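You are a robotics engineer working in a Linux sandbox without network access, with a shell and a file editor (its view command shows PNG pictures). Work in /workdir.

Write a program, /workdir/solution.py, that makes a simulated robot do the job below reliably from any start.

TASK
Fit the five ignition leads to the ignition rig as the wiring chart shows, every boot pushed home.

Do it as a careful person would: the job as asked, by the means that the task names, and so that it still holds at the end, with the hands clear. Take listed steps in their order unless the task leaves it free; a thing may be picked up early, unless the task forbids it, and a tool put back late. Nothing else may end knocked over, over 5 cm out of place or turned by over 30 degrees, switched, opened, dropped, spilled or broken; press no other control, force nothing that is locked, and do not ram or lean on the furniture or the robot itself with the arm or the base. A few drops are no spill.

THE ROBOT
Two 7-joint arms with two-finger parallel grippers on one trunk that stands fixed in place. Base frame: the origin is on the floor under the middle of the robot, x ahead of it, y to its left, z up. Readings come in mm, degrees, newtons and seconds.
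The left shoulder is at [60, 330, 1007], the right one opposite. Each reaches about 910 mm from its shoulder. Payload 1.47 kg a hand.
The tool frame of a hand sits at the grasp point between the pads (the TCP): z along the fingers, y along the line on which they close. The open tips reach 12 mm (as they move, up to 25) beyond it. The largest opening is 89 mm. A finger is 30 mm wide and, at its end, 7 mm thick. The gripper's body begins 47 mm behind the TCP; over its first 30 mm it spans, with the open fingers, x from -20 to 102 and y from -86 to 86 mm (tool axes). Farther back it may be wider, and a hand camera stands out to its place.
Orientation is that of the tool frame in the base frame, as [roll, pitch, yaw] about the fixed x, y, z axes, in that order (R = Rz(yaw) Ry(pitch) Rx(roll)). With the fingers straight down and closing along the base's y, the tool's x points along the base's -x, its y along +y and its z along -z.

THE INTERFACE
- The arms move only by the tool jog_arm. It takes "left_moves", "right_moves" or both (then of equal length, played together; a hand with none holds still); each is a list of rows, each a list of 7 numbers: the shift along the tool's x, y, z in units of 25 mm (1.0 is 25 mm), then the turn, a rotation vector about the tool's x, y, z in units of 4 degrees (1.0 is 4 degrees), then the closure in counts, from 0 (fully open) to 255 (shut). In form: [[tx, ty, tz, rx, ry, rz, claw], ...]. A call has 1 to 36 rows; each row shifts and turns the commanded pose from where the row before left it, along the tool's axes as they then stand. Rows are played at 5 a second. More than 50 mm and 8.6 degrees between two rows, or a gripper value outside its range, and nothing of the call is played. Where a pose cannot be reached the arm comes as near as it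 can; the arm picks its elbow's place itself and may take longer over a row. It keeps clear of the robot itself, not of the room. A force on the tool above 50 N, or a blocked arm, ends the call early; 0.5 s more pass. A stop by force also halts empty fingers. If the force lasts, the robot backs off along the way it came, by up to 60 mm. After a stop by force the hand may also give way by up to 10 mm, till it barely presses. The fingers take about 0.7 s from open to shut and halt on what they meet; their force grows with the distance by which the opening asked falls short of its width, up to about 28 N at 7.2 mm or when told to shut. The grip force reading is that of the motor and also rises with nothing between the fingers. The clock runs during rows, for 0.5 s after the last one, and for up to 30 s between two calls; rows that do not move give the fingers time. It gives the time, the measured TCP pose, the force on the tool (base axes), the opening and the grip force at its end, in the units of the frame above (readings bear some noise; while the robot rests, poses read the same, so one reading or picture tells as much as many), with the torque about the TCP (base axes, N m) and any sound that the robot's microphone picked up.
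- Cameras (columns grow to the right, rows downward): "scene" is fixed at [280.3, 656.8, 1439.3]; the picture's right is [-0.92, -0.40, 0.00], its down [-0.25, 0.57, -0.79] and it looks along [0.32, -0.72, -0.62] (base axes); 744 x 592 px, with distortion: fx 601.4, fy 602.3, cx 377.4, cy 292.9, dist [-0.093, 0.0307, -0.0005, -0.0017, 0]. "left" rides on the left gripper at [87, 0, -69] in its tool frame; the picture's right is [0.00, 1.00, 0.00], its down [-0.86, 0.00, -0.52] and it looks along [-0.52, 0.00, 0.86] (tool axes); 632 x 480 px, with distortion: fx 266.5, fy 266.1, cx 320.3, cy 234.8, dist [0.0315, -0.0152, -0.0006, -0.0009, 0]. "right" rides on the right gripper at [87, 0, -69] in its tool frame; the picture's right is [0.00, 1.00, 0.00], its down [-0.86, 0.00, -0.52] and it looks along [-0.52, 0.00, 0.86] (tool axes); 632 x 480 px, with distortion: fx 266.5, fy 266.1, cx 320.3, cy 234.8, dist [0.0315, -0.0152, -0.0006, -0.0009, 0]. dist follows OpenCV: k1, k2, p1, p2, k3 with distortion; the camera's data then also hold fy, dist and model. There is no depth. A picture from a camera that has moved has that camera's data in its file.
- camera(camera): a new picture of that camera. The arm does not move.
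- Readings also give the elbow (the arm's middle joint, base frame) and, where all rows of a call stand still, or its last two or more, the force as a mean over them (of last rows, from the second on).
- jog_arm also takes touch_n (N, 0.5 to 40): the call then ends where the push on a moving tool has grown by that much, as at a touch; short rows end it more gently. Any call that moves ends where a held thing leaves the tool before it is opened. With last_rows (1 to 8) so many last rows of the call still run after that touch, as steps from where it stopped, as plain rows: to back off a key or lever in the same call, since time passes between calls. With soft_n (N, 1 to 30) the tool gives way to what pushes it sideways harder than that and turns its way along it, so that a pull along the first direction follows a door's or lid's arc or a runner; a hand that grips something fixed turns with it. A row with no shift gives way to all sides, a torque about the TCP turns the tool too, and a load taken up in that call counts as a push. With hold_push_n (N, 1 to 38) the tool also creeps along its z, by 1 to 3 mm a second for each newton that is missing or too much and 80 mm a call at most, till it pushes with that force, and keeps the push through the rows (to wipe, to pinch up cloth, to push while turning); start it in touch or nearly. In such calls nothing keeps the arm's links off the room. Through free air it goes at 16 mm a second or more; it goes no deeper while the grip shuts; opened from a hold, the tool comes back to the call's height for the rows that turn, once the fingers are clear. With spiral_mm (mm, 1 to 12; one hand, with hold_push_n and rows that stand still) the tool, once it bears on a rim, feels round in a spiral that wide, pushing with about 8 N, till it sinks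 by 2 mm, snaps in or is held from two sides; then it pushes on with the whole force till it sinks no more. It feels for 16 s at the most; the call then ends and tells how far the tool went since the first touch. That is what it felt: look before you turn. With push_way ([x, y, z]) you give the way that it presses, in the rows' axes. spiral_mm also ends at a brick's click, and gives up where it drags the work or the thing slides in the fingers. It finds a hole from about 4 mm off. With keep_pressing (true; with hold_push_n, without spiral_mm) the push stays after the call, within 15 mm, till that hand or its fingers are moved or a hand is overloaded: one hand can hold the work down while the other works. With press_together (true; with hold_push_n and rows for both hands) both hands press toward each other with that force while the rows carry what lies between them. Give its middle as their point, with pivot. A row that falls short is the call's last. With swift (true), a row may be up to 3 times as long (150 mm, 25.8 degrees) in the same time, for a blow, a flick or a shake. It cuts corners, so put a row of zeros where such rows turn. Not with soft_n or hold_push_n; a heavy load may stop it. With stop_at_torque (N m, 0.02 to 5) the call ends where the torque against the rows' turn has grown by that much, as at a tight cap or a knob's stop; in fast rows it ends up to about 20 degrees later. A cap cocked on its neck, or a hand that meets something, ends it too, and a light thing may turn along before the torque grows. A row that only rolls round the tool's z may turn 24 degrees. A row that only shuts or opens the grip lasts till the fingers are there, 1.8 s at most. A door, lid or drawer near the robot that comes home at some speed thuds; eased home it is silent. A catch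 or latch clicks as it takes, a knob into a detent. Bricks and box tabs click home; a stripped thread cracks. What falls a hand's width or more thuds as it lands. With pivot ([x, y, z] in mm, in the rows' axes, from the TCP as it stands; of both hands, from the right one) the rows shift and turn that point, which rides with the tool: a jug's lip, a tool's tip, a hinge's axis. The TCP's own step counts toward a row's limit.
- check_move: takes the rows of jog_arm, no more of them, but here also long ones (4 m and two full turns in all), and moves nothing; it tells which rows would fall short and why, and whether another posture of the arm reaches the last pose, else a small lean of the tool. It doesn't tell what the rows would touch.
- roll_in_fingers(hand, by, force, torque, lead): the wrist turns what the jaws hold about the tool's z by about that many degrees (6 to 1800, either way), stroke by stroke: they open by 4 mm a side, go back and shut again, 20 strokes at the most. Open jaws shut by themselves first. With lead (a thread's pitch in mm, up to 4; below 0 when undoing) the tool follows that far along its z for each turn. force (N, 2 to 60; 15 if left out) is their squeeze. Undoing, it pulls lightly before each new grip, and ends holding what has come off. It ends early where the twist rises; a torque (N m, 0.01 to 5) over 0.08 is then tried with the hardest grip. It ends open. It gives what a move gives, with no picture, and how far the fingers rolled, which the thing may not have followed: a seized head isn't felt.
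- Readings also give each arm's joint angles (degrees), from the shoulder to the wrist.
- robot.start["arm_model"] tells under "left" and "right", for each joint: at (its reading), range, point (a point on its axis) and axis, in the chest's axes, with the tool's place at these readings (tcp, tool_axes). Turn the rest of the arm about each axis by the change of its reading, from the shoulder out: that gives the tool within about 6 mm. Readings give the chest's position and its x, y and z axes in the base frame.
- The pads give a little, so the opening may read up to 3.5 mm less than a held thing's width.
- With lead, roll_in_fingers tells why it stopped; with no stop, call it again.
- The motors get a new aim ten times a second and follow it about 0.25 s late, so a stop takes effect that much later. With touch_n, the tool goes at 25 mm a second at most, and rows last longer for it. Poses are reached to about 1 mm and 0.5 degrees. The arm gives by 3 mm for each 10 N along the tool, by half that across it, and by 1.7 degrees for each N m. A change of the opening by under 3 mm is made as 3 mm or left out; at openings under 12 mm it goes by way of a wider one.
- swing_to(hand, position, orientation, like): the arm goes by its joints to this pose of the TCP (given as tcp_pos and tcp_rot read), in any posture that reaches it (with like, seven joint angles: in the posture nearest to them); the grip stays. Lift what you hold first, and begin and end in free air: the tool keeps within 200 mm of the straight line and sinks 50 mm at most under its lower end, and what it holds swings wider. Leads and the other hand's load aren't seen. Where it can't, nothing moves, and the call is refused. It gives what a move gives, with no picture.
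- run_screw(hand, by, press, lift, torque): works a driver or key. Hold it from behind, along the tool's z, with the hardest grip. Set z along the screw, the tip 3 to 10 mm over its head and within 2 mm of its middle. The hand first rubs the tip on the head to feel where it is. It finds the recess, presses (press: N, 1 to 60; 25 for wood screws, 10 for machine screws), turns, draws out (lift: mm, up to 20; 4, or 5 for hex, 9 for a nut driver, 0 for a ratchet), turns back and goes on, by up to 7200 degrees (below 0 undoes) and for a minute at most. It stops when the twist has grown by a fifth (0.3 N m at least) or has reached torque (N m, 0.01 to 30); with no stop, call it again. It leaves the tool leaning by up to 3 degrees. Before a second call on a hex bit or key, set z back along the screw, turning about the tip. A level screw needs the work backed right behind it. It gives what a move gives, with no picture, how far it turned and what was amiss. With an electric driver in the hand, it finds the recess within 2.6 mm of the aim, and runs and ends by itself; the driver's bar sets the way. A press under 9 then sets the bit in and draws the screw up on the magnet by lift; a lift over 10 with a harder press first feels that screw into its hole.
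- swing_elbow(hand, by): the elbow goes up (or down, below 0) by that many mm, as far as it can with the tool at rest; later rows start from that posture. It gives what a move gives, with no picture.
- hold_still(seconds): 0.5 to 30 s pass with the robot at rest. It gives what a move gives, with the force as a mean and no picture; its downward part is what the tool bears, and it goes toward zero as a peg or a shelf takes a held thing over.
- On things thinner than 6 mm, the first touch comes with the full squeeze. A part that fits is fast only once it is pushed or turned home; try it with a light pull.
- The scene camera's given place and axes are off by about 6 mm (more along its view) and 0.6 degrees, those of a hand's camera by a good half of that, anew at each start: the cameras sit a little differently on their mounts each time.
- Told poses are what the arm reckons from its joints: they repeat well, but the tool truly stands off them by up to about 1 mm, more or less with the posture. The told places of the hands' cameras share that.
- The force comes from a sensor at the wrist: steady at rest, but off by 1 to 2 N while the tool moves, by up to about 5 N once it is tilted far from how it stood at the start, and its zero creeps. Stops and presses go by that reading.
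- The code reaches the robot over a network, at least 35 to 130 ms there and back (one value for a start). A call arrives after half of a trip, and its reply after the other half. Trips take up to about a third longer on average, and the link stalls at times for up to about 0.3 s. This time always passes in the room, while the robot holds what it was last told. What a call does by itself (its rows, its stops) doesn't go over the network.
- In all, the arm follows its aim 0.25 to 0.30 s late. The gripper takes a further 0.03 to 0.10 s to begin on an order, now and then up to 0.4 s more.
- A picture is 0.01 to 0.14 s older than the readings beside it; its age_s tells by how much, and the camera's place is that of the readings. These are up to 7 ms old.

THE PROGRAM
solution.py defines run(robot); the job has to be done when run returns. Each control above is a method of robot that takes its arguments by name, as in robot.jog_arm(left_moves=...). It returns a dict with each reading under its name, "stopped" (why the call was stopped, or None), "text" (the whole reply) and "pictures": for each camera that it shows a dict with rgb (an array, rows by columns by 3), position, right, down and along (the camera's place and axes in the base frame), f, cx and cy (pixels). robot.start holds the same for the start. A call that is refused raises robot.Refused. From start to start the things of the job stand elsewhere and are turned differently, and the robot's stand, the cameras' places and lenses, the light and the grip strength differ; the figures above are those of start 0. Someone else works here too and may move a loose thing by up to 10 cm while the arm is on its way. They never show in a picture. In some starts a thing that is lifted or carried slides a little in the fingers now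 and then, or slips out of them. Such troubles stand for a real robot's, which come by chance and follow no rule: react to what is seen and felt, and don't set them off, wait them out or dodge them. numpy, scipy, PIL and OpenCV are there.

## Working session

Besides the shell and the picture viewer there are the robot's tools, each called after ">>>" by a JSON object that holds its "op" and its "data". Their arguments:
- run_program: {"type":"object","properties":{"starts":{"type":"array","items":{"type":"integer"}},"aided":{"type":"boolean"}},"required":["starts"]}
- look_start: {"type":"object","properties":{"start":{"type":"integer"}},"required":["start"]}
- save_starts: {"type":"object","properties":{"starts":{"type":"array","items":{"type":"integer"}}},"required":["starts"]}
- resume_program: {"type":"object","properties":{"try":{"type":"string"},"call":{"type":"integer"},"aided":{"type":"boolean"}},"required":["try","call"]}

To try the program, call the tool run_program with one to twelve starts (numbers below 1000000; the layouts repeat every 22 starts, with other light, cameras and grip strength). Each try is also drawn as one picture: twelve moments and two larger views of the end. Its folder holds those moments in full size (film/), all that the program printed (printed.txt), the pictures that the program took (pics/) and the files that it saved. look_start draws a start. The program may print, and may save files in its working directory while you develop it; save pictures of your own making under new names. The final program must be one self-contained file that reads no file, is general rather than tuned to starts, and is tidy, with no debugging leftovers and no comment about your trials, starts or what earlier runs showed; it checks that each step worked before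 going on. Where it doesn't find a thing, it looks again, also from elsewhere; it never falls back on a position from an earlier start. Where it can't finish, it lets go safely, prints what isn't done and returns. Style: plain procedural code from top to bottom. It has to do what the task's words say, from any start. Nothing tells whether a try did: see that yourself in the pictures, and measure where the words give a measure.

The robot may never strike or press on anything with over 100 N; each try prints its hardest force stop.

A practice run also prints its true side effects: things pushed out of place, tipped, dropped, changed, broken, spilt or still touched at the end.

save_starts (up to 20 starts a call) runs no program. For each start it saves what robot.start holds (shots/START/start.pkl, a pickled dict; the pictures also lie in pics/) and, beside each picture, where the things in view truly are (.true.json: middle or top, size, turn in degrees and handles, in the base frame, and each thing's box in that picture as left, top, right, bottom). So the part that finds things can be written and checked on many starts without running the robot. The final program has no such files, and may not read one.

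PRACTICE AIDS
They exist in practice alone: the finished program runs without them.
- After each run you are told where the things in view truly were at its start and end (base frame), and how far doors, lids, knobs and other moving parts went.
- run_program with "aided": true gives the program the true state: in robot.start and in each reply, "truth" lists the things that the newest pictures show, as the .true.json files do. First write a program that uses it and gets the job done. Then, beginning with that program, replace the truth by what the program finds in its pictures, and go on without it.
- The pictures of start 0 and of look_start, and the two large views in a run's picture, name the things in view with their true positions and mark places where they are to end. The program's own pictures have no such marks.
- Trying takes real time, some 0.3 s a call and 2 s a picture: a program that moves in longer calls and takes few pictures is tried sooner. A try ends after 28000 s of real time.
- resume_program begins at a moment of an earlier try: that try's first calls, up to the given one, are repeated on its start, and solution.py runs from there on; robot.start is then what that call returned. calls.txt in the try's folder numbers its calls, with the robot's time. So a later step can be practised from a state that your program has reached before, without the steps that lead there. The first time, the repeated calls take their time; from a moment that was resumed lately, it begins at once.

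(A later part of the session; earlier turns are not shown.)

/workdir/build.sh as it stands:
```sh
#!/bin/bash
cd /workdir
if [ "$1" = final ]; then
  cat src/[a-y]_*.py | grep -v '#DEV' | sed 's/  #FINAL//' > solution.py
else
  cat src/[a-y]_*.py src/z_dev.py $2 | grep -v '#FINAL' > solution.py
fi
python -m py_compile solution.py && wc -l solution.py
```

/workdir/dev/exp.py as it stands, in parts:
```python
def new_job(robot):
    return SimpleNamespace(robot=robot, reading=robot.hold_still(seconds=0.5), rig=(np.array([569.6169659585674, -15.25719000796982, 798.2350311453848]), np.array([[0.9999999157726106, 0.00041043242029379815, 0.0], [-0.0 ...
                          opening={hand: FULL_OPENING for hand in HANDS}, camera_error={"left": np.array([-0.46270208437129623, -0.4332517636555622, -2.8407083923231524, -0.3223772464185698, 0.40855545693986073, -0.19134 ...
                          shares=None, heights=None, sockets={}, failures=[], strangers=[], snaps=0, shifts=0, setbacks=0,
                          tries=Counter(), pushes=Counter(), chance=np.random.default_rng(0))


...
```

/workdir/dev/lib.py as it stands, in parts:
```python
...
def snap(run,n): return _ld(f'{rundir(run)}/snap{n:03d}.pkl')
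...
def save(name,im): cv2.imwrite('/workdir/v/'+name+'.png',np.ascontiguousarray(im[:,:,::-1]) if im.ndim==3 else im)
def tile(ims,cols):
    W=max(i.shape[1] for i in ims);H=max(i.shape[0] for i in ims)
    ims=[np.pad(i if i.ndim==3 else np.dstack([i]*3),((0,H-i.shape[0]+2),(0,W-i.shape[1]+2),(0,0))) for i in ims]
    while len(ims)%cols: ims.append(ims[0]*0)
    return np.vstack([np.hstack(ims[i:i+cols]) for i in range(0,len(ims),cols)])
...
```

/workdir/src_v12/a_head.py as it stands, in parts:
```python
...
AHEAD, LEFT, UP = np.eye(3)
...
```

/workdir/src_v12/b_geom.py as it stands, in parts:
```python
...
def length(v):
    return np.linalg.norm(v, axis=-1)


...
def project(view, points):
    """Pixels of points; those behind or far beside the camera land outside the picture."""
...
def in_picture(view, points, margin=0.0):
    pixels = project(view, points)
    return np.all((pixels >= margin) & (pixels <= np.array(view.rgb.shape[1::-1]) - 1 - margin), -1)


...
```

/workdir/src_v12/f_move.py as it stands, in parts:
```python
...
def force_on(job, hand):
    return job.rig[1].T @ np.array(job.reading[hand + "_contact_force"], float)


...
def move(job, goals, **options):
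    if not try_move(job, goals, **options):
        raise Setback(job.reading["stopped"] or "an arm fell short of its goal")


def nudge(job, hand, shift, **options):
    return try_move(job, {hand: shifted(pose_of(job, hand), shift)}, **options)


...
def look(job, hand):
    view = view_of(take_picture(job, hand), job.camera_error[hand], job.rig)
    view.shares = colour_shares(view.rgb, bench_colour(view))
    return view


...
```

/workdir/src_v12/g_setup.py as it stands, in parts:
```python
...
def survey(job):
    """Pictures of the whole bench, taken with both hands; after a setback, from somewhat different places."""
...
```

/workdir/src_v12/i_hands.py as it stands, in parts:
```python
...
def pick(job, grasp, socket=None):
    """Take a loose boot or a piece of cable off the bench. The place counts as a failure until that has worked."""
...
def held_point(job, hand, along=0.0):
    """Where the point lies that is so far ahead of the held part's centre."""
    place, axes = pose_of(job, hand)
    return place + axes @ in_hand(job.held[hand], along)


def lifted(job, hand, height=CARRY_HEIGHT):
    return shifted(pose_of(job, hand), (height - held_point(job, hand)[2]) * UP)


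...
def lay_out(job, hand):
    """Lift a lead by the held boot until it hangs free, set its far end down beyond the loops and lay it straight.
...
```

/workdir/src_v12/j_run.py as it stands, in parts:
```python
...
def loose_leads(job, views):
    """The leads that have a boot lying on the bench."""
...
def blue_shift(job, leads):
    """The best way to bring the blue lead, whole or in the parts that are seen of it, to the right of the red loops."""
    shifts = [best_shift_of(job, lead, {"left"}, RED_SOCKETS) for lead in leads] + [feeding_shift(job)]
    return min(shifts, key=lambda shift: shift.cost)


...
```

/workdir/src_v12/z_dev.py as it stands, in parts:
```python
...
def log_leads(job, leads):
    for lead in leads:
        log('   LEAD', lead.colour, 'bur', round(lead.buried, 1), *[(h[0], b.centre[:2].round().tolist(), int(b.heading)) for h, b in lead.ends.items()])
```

View /workdir/v/a1.png

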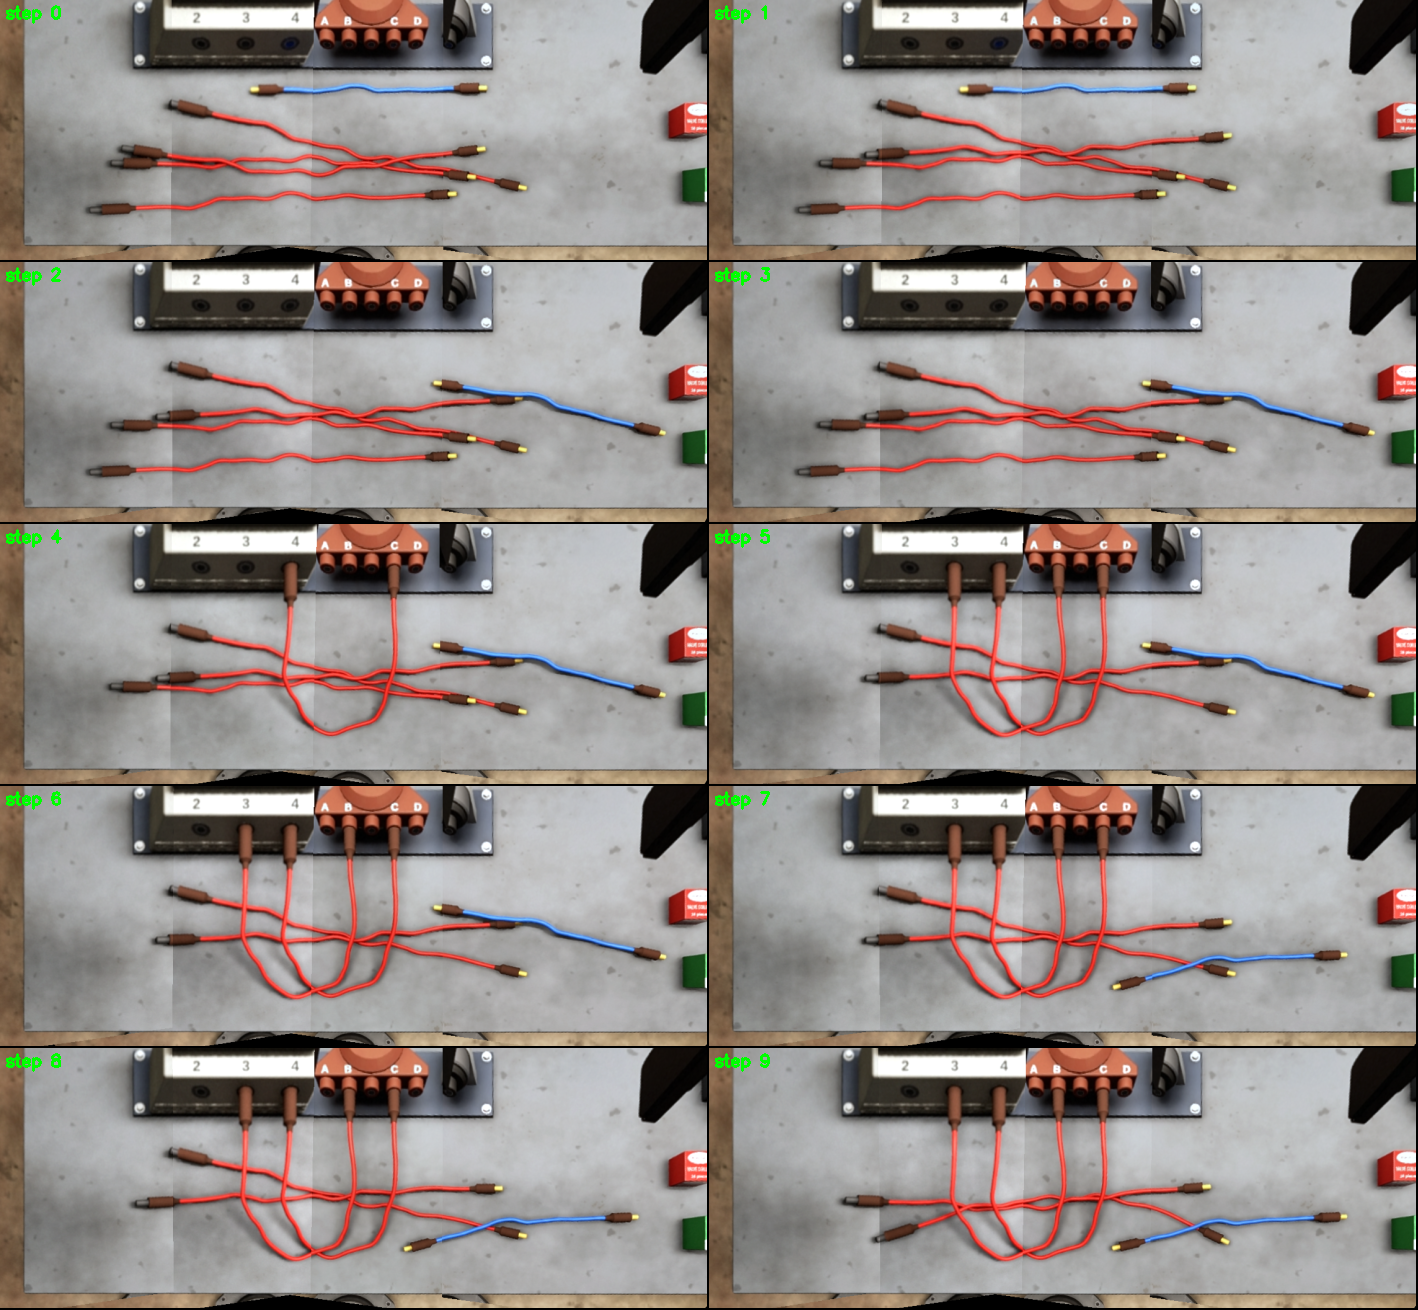

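View /workdir/v/a2.png

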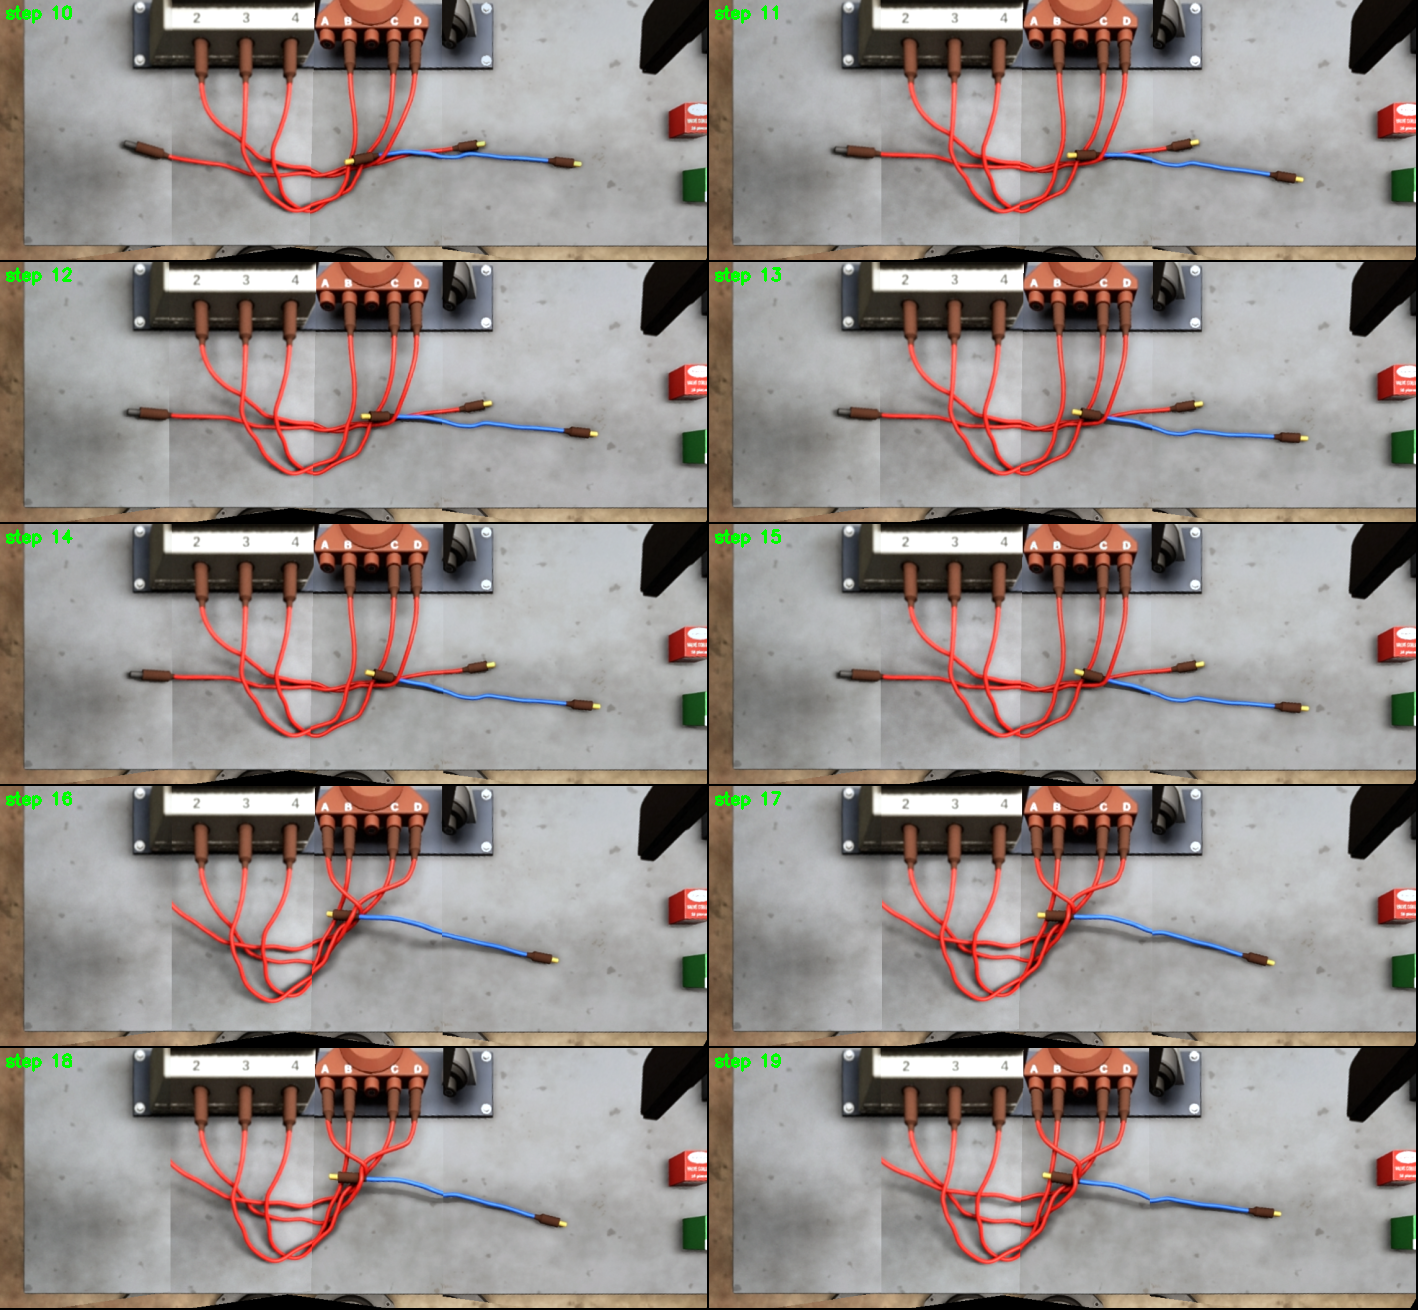

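```bash
cd /workdir/dev && cat t79.py mkexp.py exp_go.py; cat ../src/z_dev.py; cat lib.py | head -80; python t79.py 060_start500044 "[(93,(-130,0)),(94,(-130,0)),(133,(-130,20)),(134,(-130,20)),(331,(-130,0)),(332,(-130,0))]"
```

```text
from lib import *
run=sys.argv[1]
ims=[]
for n,p in eval(sys.argv[2]):
    v=snap(run,n)['view']; u,w=project(v,np.array([*p,-50.])).astype(int)
    im=cv2.getRectSubPix(v.rgb,(120,100),(float(u),float(w)))
    im=cv2.resize(im,None,fx=4,fy=4,interpolation=cv2.INTER_CUBIC)[::-1,::-1].copy(); cv2.putText(im,str(n),(5,18),0,0.6,(0,255,0),2); ims.append(im)
save('m2',tile(ims,4))
# usage: mkexp.py RUN SNAP  -> prints the header of an experiment run() with that run's rig and cameras
from lib import *
s=snap(sys.argv[1],int(sys.argv[2]))
fs=sorted(glob.glob(rundir(sys.argv[1])+'/snap*.pkl'))
err={}
for f in fs[::-1]:
    r=pickle.load(open(f,'rb')); err.setdefault(r['cam'],r['error'])
    if len(err)==2: break
print(f'''

def new_job(robot):
    return SimpleNamespace(robot=robot, reading=robot.hold_still(seconds=0.5), rig=(np.array({s['rig'][0].tolist()}), np.array({s['rig'][1].tolist()})), held={{}}, seated=set({s['seated']}), snapped=set({s['seated']}),
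                          opening={{hand: FULL_OPENING for hand in HANDS}}, camera_error={{"left": np.array({err['left'].tolist()}), "right": np.array({err['right'].tolist()})}},
                          shares=None, heights=None, sockets={{}}, failures=[], strangers=[], snaps=0, shifts=0, setbacks=0,
                          tries=Counter(), pushes=Counter(), chance=np.random.default_rng(0))
''')

def run(robot):
    job = new_job(robot)
    try:
        fit_leads(job)
    except Stuck as trouble:
        print("Giving up", trouble)
    print(sorted(job.snapped))


def read_chart(job):
    return [("A", "1"), ("B", "3"), ("C", "4"), ("D", "2")]


def log(*a):
    with open('log.txt', 'a') as f:
        with np.printoptions(precision=1, suppress=True, linewidth=200):
            print(*a, file=f)


def callers(depth, count=4):
    import sys
    f = sys._getframe(depth); names = []
    while f is not None and len(names) < count:
        if f.f_code.co_name not in ('play', 'try_move', 'move', 'nudge', '<module>', '<listcomp>', 'take_picture', 'look'):
            names.append(f.f_code.co_name)
        f = f.f_back
    return names


def trace(job, rows, options):
    r = job.reading
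    job.calls = getattr(job, 'calls', 0) + 1
    extra = [l[:200] for l in r['text'].split('\n') if not l.startswith(('t:', 'left_', 'right_', 'chest', 'stopped')) and 'joints allow' not in l]
    parts = []
    for hand in rows:
        p, a = pose_of(job, hand)
        e = Rotation.from_matrix(a @ np.diag([-1., 1, -1])).as_euler('ZXY', degrees=True)
        parts += [hand[0].upper(), p, np.array([e[0], -e[2], e[1]]), 'F', force_on(job, hand), 'w', r[hand + '_width'], 'J', np.rint(r[hand + '_joint angles']).astype(int)]
    log('  #%d' % job.calls, r['t'], callers(2, 1)[0], *parts, (r['stopped'] or '')[11:90], extra or '')


def keep(job, hand, reply):
    import pickle
    job.count = getattr(job, 'count', 0) + 1
    job.calls = getattr(job, 'calls', 0) + 1
    names = callers(2)
    p = dict(reply['pictures'][hand]); p['rgb'] = cv2.imencode('.png', p['rgb'])[1]
    pickle.dump(dict(cam=hand, picture=p, truth=reply.get('truth'), reading={k: v for k, v in job.reading.items() if k not in ('pictures', 'truth')},
                     error=job.camera_error[hand], rig=job.rig, held=dict(job.held), seated=sorted(job.seated),
                     tag=' '.join(names)), open('snap%03d.pkl' % job.count, 'wb'))
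    log('  #%d pic' % job.calls, job.count, hand, names[:2])
    job.truth = reply.get('truth')
    return reply['pictures'][hand]


def true_boot(job, near):
    t = job.truth
    if not t:
        return None
    t = t['things'] if isinstance(t, dict) else t
    boots = [dict(b, c=relative(job.rig, (np.array(b['centre'], float), np.eye(3)))[0]) for b in t if 'boot' in b['name']]
    return min(boots, key=lambda b: length(b['c'] - near)) if boots else None


def log_truth(job, tag, boot):
    b = true_boot(job, boot.centre)
    if b:
        log('   TRUTH', tag, boot.kind.radius, 'est', boot.centre, round(boot.heading, 1), round(boot.pitch, 1), 'err(along,across,z)',
            (boot.centre - b['c']) @ turn_about_z(boot.heading), 'yaw', b['yaw'], 'tilt', b['tilt'])


def log_held(job, hand, tag):
    place, axes = pose_of(job, hand)
    g = job.held[hand]
    b = true_boot(job, place + axes @ g.offset)
    if b:
        log('   HELD', tag, hand, 'assumed', g.offset, g.lean, 'true-assumed', (b['c'] - place) @ axes - g.offset, 'yaw', b['yaw'], 'tilt', b['tilt'])


def log_leads(job, leads):
    for lead in leads:
        log('   LEAD', lead.colour, 'bur', round(lead.buried, 1), *[(h[0], b.centre[:2].round().tolist(), int(b.heading)) for h, b in lead.ends.items()])
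import sys,glob,pickle,os,time
sys.path.insert(0,'/workdir/dev')
import numpy as np,cv2
np.set_printoptions(precision=2,suppress=True,linewidth=170)
for _f in sorted(glob.glob('/workdir/src/[a-y]_*.py')):
    exec(compile(open(_f).read(),_f,'exec'),globals())
def trace(*a,**k): pass
def log(*a): pass
def log_truth(*a,**k): pass
def rundir(run): return sorted(glob.glob(f'/workdir/runs/{run}'))[-1]
def snap(run,n): return _ld(f'{rundir(run)}/snap{n:03d}.pkl')
def _ld(f):
    r=pickle.load(open(f,'rb')); r['picture']['rgb']=cv2.imdecode(r['picture']['rgb'],1); r['file']=f
    if r['rig'] is None: r['rig']=(np.array([640.,-65,798]),0.)
    if np.ndim(r['rig'][1])==0: r['rig']=(r['rig'][0],turn_about_z(r['rig'][1]))
    v=r['view']=view_of(r['picture'],r['error'],r['rig']); v.shares=colour_shares(v.rgb,bench_colour(v))
    t=r.get('truth'); r['things']=(t['things'] if isinstance(t,dict) else t) or []
    for t in r['things']:
        if 'centre' in t: t['c']=relative(r['rig'],(np.array(t['centre'],float),np.eye(3)))[0]
    return r
def snaps(run,tag=''):
    return [_ld(f) for f in sorted(glob.glob(rundir(run)+'/snap*.pkl')) if tag in pickle.load(open(f,'rb'))['tag']]
def save(name,im): cv2.imwrite('/workdir/v/'+name+'.png',np.ascontiguousarray(im[:,:,::-1]) if im.ndim==3 else im)
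def tile(ims,cols):
    W=max(i.shape[1] for i in ims);H=max(i.shape[0] for i in ims)
    ims=[np.pad(i if i.ndim==3 else np.dstack([i]*3),((0,H-i.shape[0]+2),(0,W-i.shape[1]+2),(0,0))) for i in ims]
    while len(ims)%cols: ims.append(ims[0]*0)
    return np.vstack([np.hstack(ims[i:i+cols]) for i in range(0,len(ims),cols)])
def layout_dir(L):
    return [d for d in sorted(glob.glob(f'/workdir/runs/*_start{44+L}')) if os.path.basename(d)[:3] in ('009','010','011')][0].split('/')[-1]
def truth_boots(ss):
    return list({tuple(t['centre']):t for s in ss for t in s['things'] if 'boot' in t['name']}.values())
def rgb_map(views):
    P=grid(MAP_X,MAP_Y,[MAP_HEIGHT]); best=np.full(P.shape[:2],1e9); im=np.zeros(P.shape,np.uint8)
    for v in views:
        d=np.where(in_picture(v,P,2),length(P-v.place),2e9); m=d<best; best[m]=d[m]
        im[m]=np.clip(sample(v.rgb,project(v,P))[m]/bench_colour(v)*170,0,255)
    return im
def px(p): return (int(round(p[1]-MAP_Y[0])),int(round(p[0]-MAP_X[0])))
PAL=[(0,255,0),(255,255,0),(0,255,255),(255,0,255),(255,255,255),(0,0,0),(255,140,0),(120,0,255),(0,120,0),(0,0,120)]
def draw_leads(im,leads):
    for l,c in zip(leads,PAL*2):
        cv2.polylines(im,[np.array([px(p) for p in l.path])],False,c,2)
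        for b in l.ends.values(): cv2.line(im,px(tail_of(b)),px(point_on(b,b.kind.tip)),c,3); cv2.circle(im,px(b.centre),5 if b.kind==LONG else 3,c,-1)
    return im
def upright(im,text='',sc=1.0):
    im=cv2.resize(np.ascontiguousarray(im[::-1,::-1]),None,fx=sc,fy=sc,interpolation=cv2.INTER_AREA if sc<1 else cv2.INTER_CUBIC)
    cv2.putText(im,text,(5,18),0,0.55,(0,255,0),2); return im
lib_ld=_ld
```

View /workdir/v/m2.png

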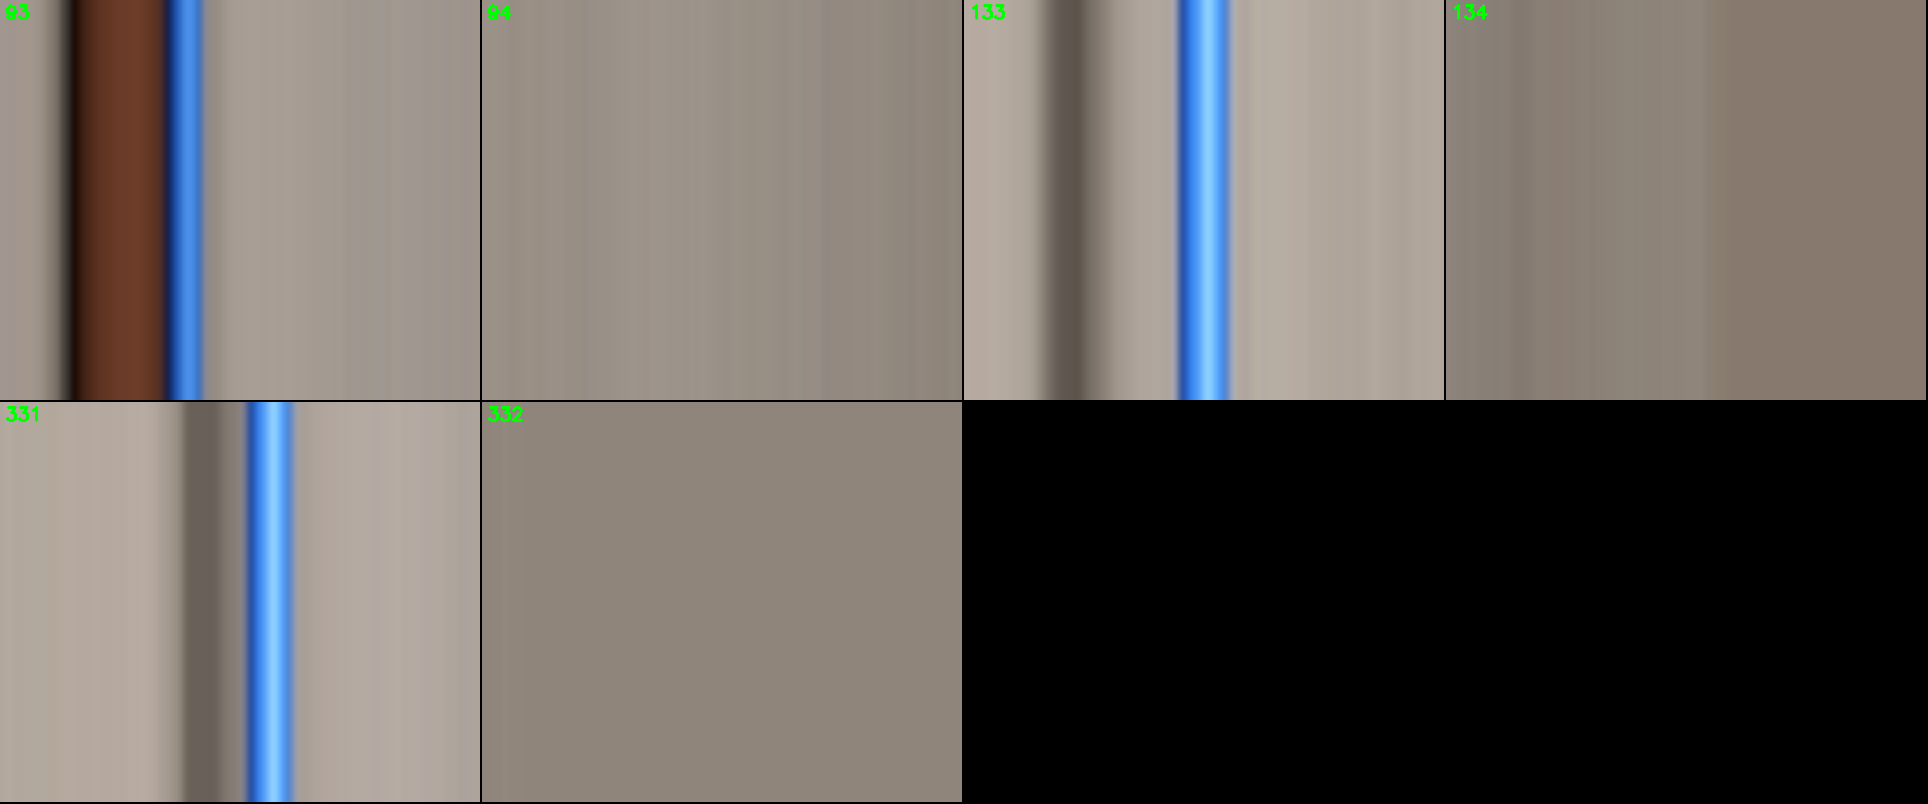

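```bash
cd /workdir/dev && python - <<'E'
from lib import *
run='060_start500044'
ims=[]
for last in (92,132,330):
    for n in range(last-3,last+1):
        v=snap(run,n)['view']; p=np.array([-130,0,-30.])
        if in_picture(v,p,30):
            u,w=project(v,p)
            im=cv2.getRectSubPix(v.rgb,(130,110),(float(u),float(w)))
            im=cv2.resize(im,None,fx=3,fy=3,interpolation=cv2.INTER_CUBIC)[::-1,::-1].copy(); cv2.putText(im,str(n),(5,18),0,0.6,(0,255,0),2); ims.append(im)
print(len(ims))
save('m2',tile(ims,len(ims)//3))
E
```

```text
9
```

View /workdir/v/m2.png

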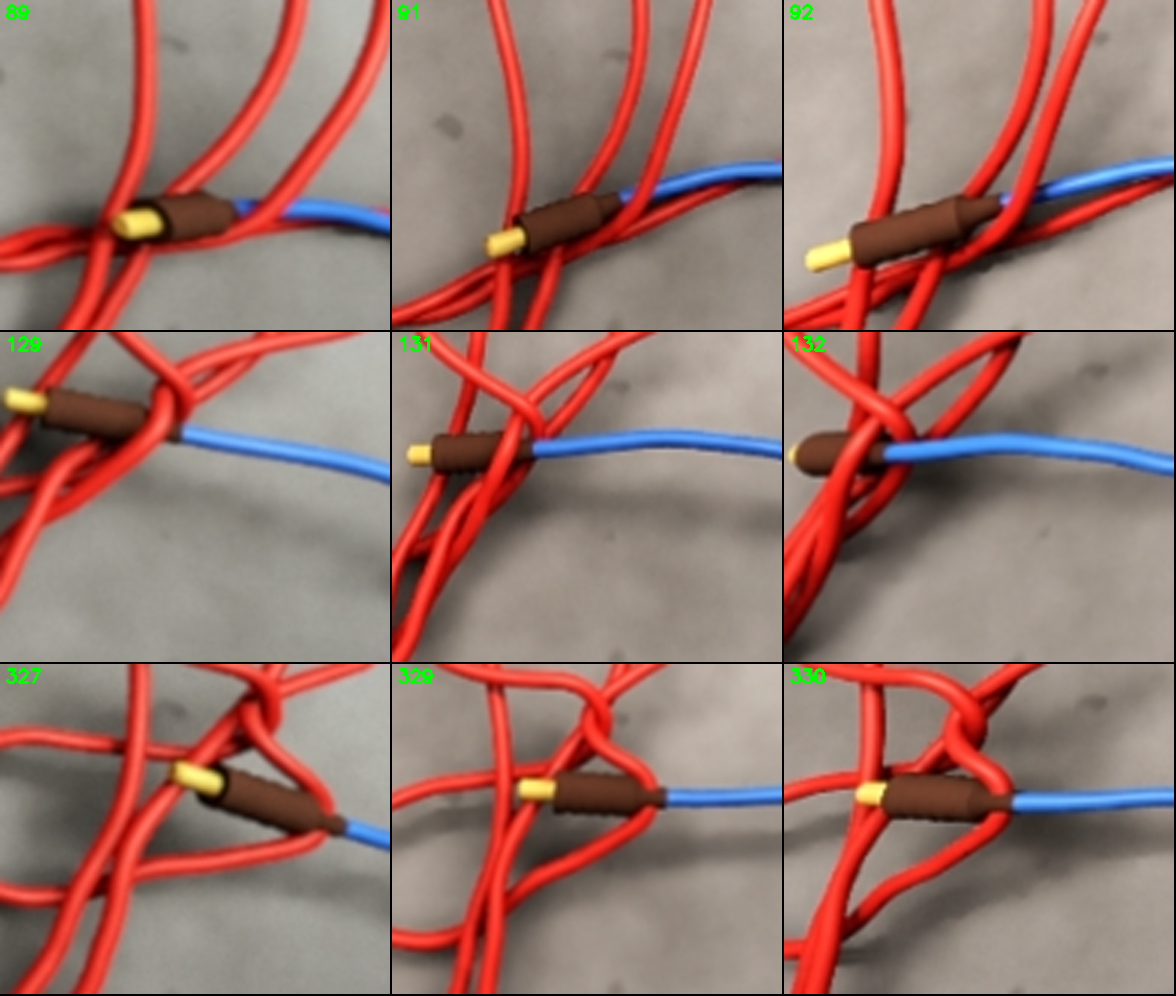

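```bash
cd /workdir && ls runs | tail -50 | tr '\n' ' '; echo; for r in runs/057* runs/058*; do echo $r; grep -E "STEP|SHIFT|HOIST|LAYOUT|carry_to|lay_out|lay_down" $r/log.txt | cut -c1-220 | sed 's/J \[[^]]*\]//' | head -50; done
```

```text
042_start203 053_start171 054_start171 055_start170 055_start205 055_start252 055_start262 055_start296 055_start298 055_start322 055_start337 055_start347 055_start365 055_start377 055_start382 056_start500016 056_start500017 056_start500018 056_start500019 056_start500020 056_start500021 056_start500022 056_start500023 056_start500024 056_start500025 056_start500026 057_start500021 058_start500021 059_start500027 059_start500028 059_start500029 059_start500030 059_start500031 059_start500032 059_start500033 059_start500034 059_start500035 059_start500036 059_start500037 060_start500038 060_start500039 060_start500040 060_start500041 060_start500042 060_start500043 060_start500044 060_start500045 060_start500046 060_start500047 060_start500048 
runs/057_start500021
   HOIST right [-112.  -338.   -51.2]
   LAYOUT right blue 0.0 [-111.3 -336.9  -50.2] [-175.  -115.   -59.2]
  #21 942.6 lay_out L [-123.5  501.2  190.9] [ 7.9 -8.  -0.1] F [0.1 0.6 0.5] w 88.8   
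  #22 947.6 lay_out R [-114.8 -327.3   63.8] [-72.6  -0.    0.4] F [-0.   0.2 -0.7] w 16.0   
  #23 951.9 lay_out R [-149.5 -385.7   87. ] [-78.8  -0.4   0. ] F [ 0.6  6.4 -1.9] w 15.7  row 18 (right hand): the force on the tool changed by as much as was asked; the 
  #24 959.6 lay_out R [-160.9 -307.   239.8] [-86.9   0.3  28.5] F [ 0.3  2.  -1.9] w 15.7   
  #25 963.2 lay_out R [-165.2 -273.1  300.5] [-90.    0.7  39.9] F [ 0.5  2.5 -3.1] w 15.7   
  #26 968.2 lay_out R [-165.8 -180.5  293.6] [-90.   -0.3  40.1] F [ 0.  -0.3 -0.2] w 15.7   
  #27 975.9 lay_out R [-158.4 -306.1  193.8] [-89.9   0.3  10.2] F [-0.1 -0.1 -0.4] w 15.7   
  #28 983.7 lay_out R [-155.2 -400.3   57.3] [-90.   -0.1   0.2] F [-0.   0.3 -0.6] w 15.7   
  #29 985.1 carry_to R [-155.6 -400.    63.7] [-90.   -0.1   0.2] F [-0.   0.6 -1.1] w 15.7   
  #30 987.1 carry_to R [-174.8 -415.3   62.4] [-90.    0.1  -0.2] F [ 0.3  0.1 -0.8] w 15.7   
  #31 991.5 carry_to R [-175.2 -441.9  -14.2] [-90.   -0.2   0.1] F [ 0.3  0.1 -1.1] w 15.7   
  #32 993.3 lay_down R [-175.1 -442.   -32.5] [-90.   -0.2   0.1] F [ 0.1 -0.2 -0.5] w 15.7   
runs/058_start500021
STEP blue middle coil 0 t 835.7
   SHIFT 1.2 right blue 8.0 [-102.  -330.   -51.2] -> [-100.  -450.   -59.2] -79 -7
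  #20 855.9 carry_to R [-104.6 -320.4   10.9] [-72.9  -0.1   0.1] F [ 0.1 -0.2 -0.8] w 16.0   
  #21 860.4 carry_to R [-104.4 -394.8    9.5] [-77.5  -0.7   0. ] F [-0.1  6.3 -0.7] w 16.0  row 20 (right hand): the force on the tool changed by as much as was asked; the 
  #22 863.2 lay_down R [-103.9 -394.9  -30.3] [-77.9  -0.5   0.2] F [ 0.1  7.  -0.2] w 16.0   
STEP blue middle coil 0 t 881.9
   SHIFT 1.1 right blue 8.0 [-114.  -340.   -51.2] -> [-100.  -450.   -59.2] -79 -13
  #44 901.4 carry_to R [-115.7 -329.6    4.3] [-73.4  -0.1  -0.3] F [ 0.1  0.1 -0.7] w 15.7   
  #45 905.5 carry_to R [-107.7 -394.     4.1] [-77.3  -0.3  -0.1] F [-0.   6.3 -0.7] w 15.7  row 18 (right hand): the force on the tool changed by as much as was asked; the 
  #46 908.1 lay_down R [-107.8 -393.8  -31.3] [-77.8  -0.1   0. ] F [-0.2  6.6 -0.2] w 15.7   
STEP blue middle coil 0 t 926.9
   HOIST right [-112.  -338.   -51.2]
   LAYOUT right blue 0.0 [-111.4 -338.4  -50.2] [-175.  -115.   -59.2]
  #70 945.8 lay_out L [-124.3  500.2  190.3] [ 8. -8.  0.] F [-0.   0.8  0.6] w 88.8   
  #71 950.8 lay_out R [-114.7 -328.8   63. ] [-72.5   0.1   0.2] F [-0.   0.3 -0.7] w 16.0   
  #72 955.0 lay_out R [-149.2 -386.3   86.3] [-78.7  -0.2   0.1] F [ 0.9  6.5 -2. ] w 16.0  row 18 (right hand): the force on the tool changed by as much as was asked; the 
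  #73 962.8 lay_out R [-161.1 -307.   238.4] [-86.3   0.7  28.5] F [ 0.2  2.1 -2.2] w 15.7   
  #74 966.5 lay_out R [-166.3 -273.6  299.7] [-89.4   0.7  39.9] F [ 0.5  2.8 -3.6] w 15.7   
  #75 971.2 lay_out R [-165.9 -181.5  293.5] [-90.6  -0.1  40.2] F [ 0.1 -0.4 -0.3] w 15.7   
  #76 978.9 lay_out R [-157.6 -306.   193.2] [-90.   -0.2  10.2] F [-0.   0.3 -0.5] w 15.7   
  #77 986.7 lay_out R [-154.4 -404.3   58.9] [-89.8   0.4   0. ] F [-0.   0.1 -0.5] w 15.7   
  #78 987.5 carry_to R [-155.2 -404.2   62.1] [-89.7   0.3  -0.2] F [ 0.1  0.3 -0.9] w 15.7   
  #79 989.5 carry_to R [-174.7 -414.8   62.3] [-90.3   0.1   0.3] F [-0.   0.2 -0.9] w 15.7   
  #80 993.9 carry_to R [-174.8 -441.7  -14. ] [-89.9   0.1   0.2] F [-0.   0.1 -0.8] w 15.7   
  #81 996.1 lay_down R [-174.5 -441.8  -32.5] [-89.8  -0.    0.2] F [ 0.2  0.  -0.5] w 15.7  row 6 (right hand): the force on the tool changed by as much as was asked; the  
STEP blue middle coil 0 t 1015.5
STEP blue middle coil 1 t 1087.7
```

```bash
cd /workdir && python - <<'E'
import glob,re
for f in sorted(glob.glob('runs/0[3-5]*/log.txt')):
    last=''
    for l in open(f):
        if 'SHIFT' in l or 'LAYOUT' in l or 'FETCH' in l or 'SETBACK' in l: last=l.strip()
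        if (' carry_to ' in l or ' lay_out ' in l) and ('touch' in l or 'push' in l or 'force' in l):
            print(f[5:-8], last[:110], '|', re.sub(r'J \[[^]]*\]','',l.strip())[:130])
E
```

```text
033_start128 SHIFT 4.5 right blue 8.0 [-44.  -98.  -51.2] -> [-200.  -450.   -59.2] -103 69 | #291 585.1 carry_to R [-200.3 -454.7   11.3] [-102.7   -0.3   -0.1] F [-0.3 -1.8  2.7] w 7.6  row 22 (right hand): the force on th
054_start171  | #6 783.4 carry_to R [-155.9 -119.2   28.6] [-95.5  -0.8   0. ] F [0.4 4.5 0.6] w 14.8  row 11 (right hand): the force on the tool 
057_start500021 LAYOUT right blue 0.0 [-111.3 -336.9  -50.2] [-175.  -115.   -59.2] | #23 951.9 lay_out R [-149.5 -385.7   87. ] [-78.8  -0.4   0. ] F [ 0.6  6.4 -1.9] w 15.7  row 18 (right hand): the force on the to
058_start500021 SHIFT 1.2 right blue 8.0 [-102.  -330.   -51.2] -> [-100.  -450.   -59.2] -79 -7 | #21 860.4 carry_to R [-104.4 -394.8    9.5] [-77.5  -0.7   0. ] F [-0.1  6.3 -0.7] w 16.0  row 20 (right hand): the force on the t
058_start500021 SHIFT 1.1 right blue 8.0 [-114.  -340.   -51.2] -> [-100.  -450.   -59.2] -79 -13 | #45 905.5 carry_to R [-107.7 -394.     4.1] [-77.3  -0.3  -0.1] F [-0.   6.3 -0.7] w 15.7  row 18 (right hand): the force on the t
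058_start500021 LAYOUT right blue 0.0 [-111.4 -338.4  -50.2] [-175.  -115.   -59.2] | #72 955.0 lay_out R [-149.2 -386.3   86.3] [-78.7  -0.2   0.1] F [ 0.9  6.5 -2. ] w 16.0  row 18 (right hand): the force on the to
```

```bash
cd /workdir/dev && python mkexp.py 060_start500044 92 > exp.py && cat >> exp.py <<'E'

def run(robot):
    job = new_job(robot)
    leads = loose_leads(job, survey(job)); log_leads(job, leads)
    blue = [l for l in leads if l.colour == "blue"]
    shift = blue_shift(job, blue)
    pick(job, shift.grasp)
    hand = "right"
    move(job, {hand: lifted(job, hand, 0.0)}, step=5.0)
    for k in range(45):
        nudge(job, hand, -4.0 * LEFT, rest=1)
        if length(force_on(job, hand)) > 15.0 or held_point(job, hand)[1] < -470: break
    look(job, "left")
    nudge(job, hand, 40.0 * LEFT, step=10)
    lay_out(job, hand)
    survey(job)
E
cd .. && ./build.sh dev dev/exp.py
```

```text
1703 solution.py
```

>>> {"op": "resume_program", "data": {"try": "060_start500044", "call": 421}}

```text
start 500044: the program ran to its end; ended at 913 s after 72 calls; force stops 1, the hardest at 50 N; side effects: none; picture: runs/061_start500044/film.png
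truly, at the start (base frame, mm): plug lead middle [488.0, -86.0, 744.0]; long boot middle [554.0, 181.0, 750.0], turned 175.0 degrees; short boot middle [430.0, -343.0, 750.0], turned -177.0 degrees; plug lead middle [407.0, 33.0, 744.0]; long boot middle [392.0, 307.0, 748.0], turned 3.0 degrees; short boot middle [416.0, -230.0, 747.0], turned 3.0 degrees; plug lead middle [465.0, -1.0, 744.0]; long boot middle [465.0, 273.0, 748.0], turned -1.0 degrees; short boot middle [445.0, -263.0, 754.0], turned 7.0 degrees; plug lead middle [464.0, -15.0, 748.0]; long boot middle [485.0, 257.0, 748.0], turned 171.0 degrees; short boot middle [487.0, -276.0, 747.0], turned -173.0 degrees; coil lead middle [586.0, -110.0, 744.0]; short boot middle [583.0, 58.0, 747.0], turned 1.0 degrees; short boot middle [587.0, -279.0, 747.0], turned 1.0 degrees
truly, at the end (base frame, mm): plug lead middle [502.0, -36.0, 771.0]; long boot middle [607.0, 149.0, 798.0], turned 92.0 degrees; short boot middle [610.0, -175.0, 798.0], turned -88.0 degrees; plug lead middle [473.0, -51.0, 769.0]; long boot middle [606.0, 30.0, 798.0], turned -91.0 degrees; short boot middle [610.0, -146.0, 798.0], turned 94.0 degrees; plug lead middle [469.0, -2.0, 775.0]; long boot middle [607.0, 90.0, 798.0], turned -92.0 degrees; short boot middle [610.0, -86.0, 798.0], turned 91.0 degrees; plug lead middle [477.0, -38.0, 747.0]; long boot middle [481.0, 236.0, 748.0], turned -5.0 degrees; short boot middle [487.0, -301.0, 749.0], turned -176.0 degrees; coil lead middle [461.0, -303.0, 752.0]; short boot middle [485.0, -139.0, 776.0], turned 170.0 degrees; short boot middle [458.0, -471.0, 748.0], turned 1.0 degrees; box of valve collets middle [530.0, -620.0, 756.0], turned -90.0 degrees
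```

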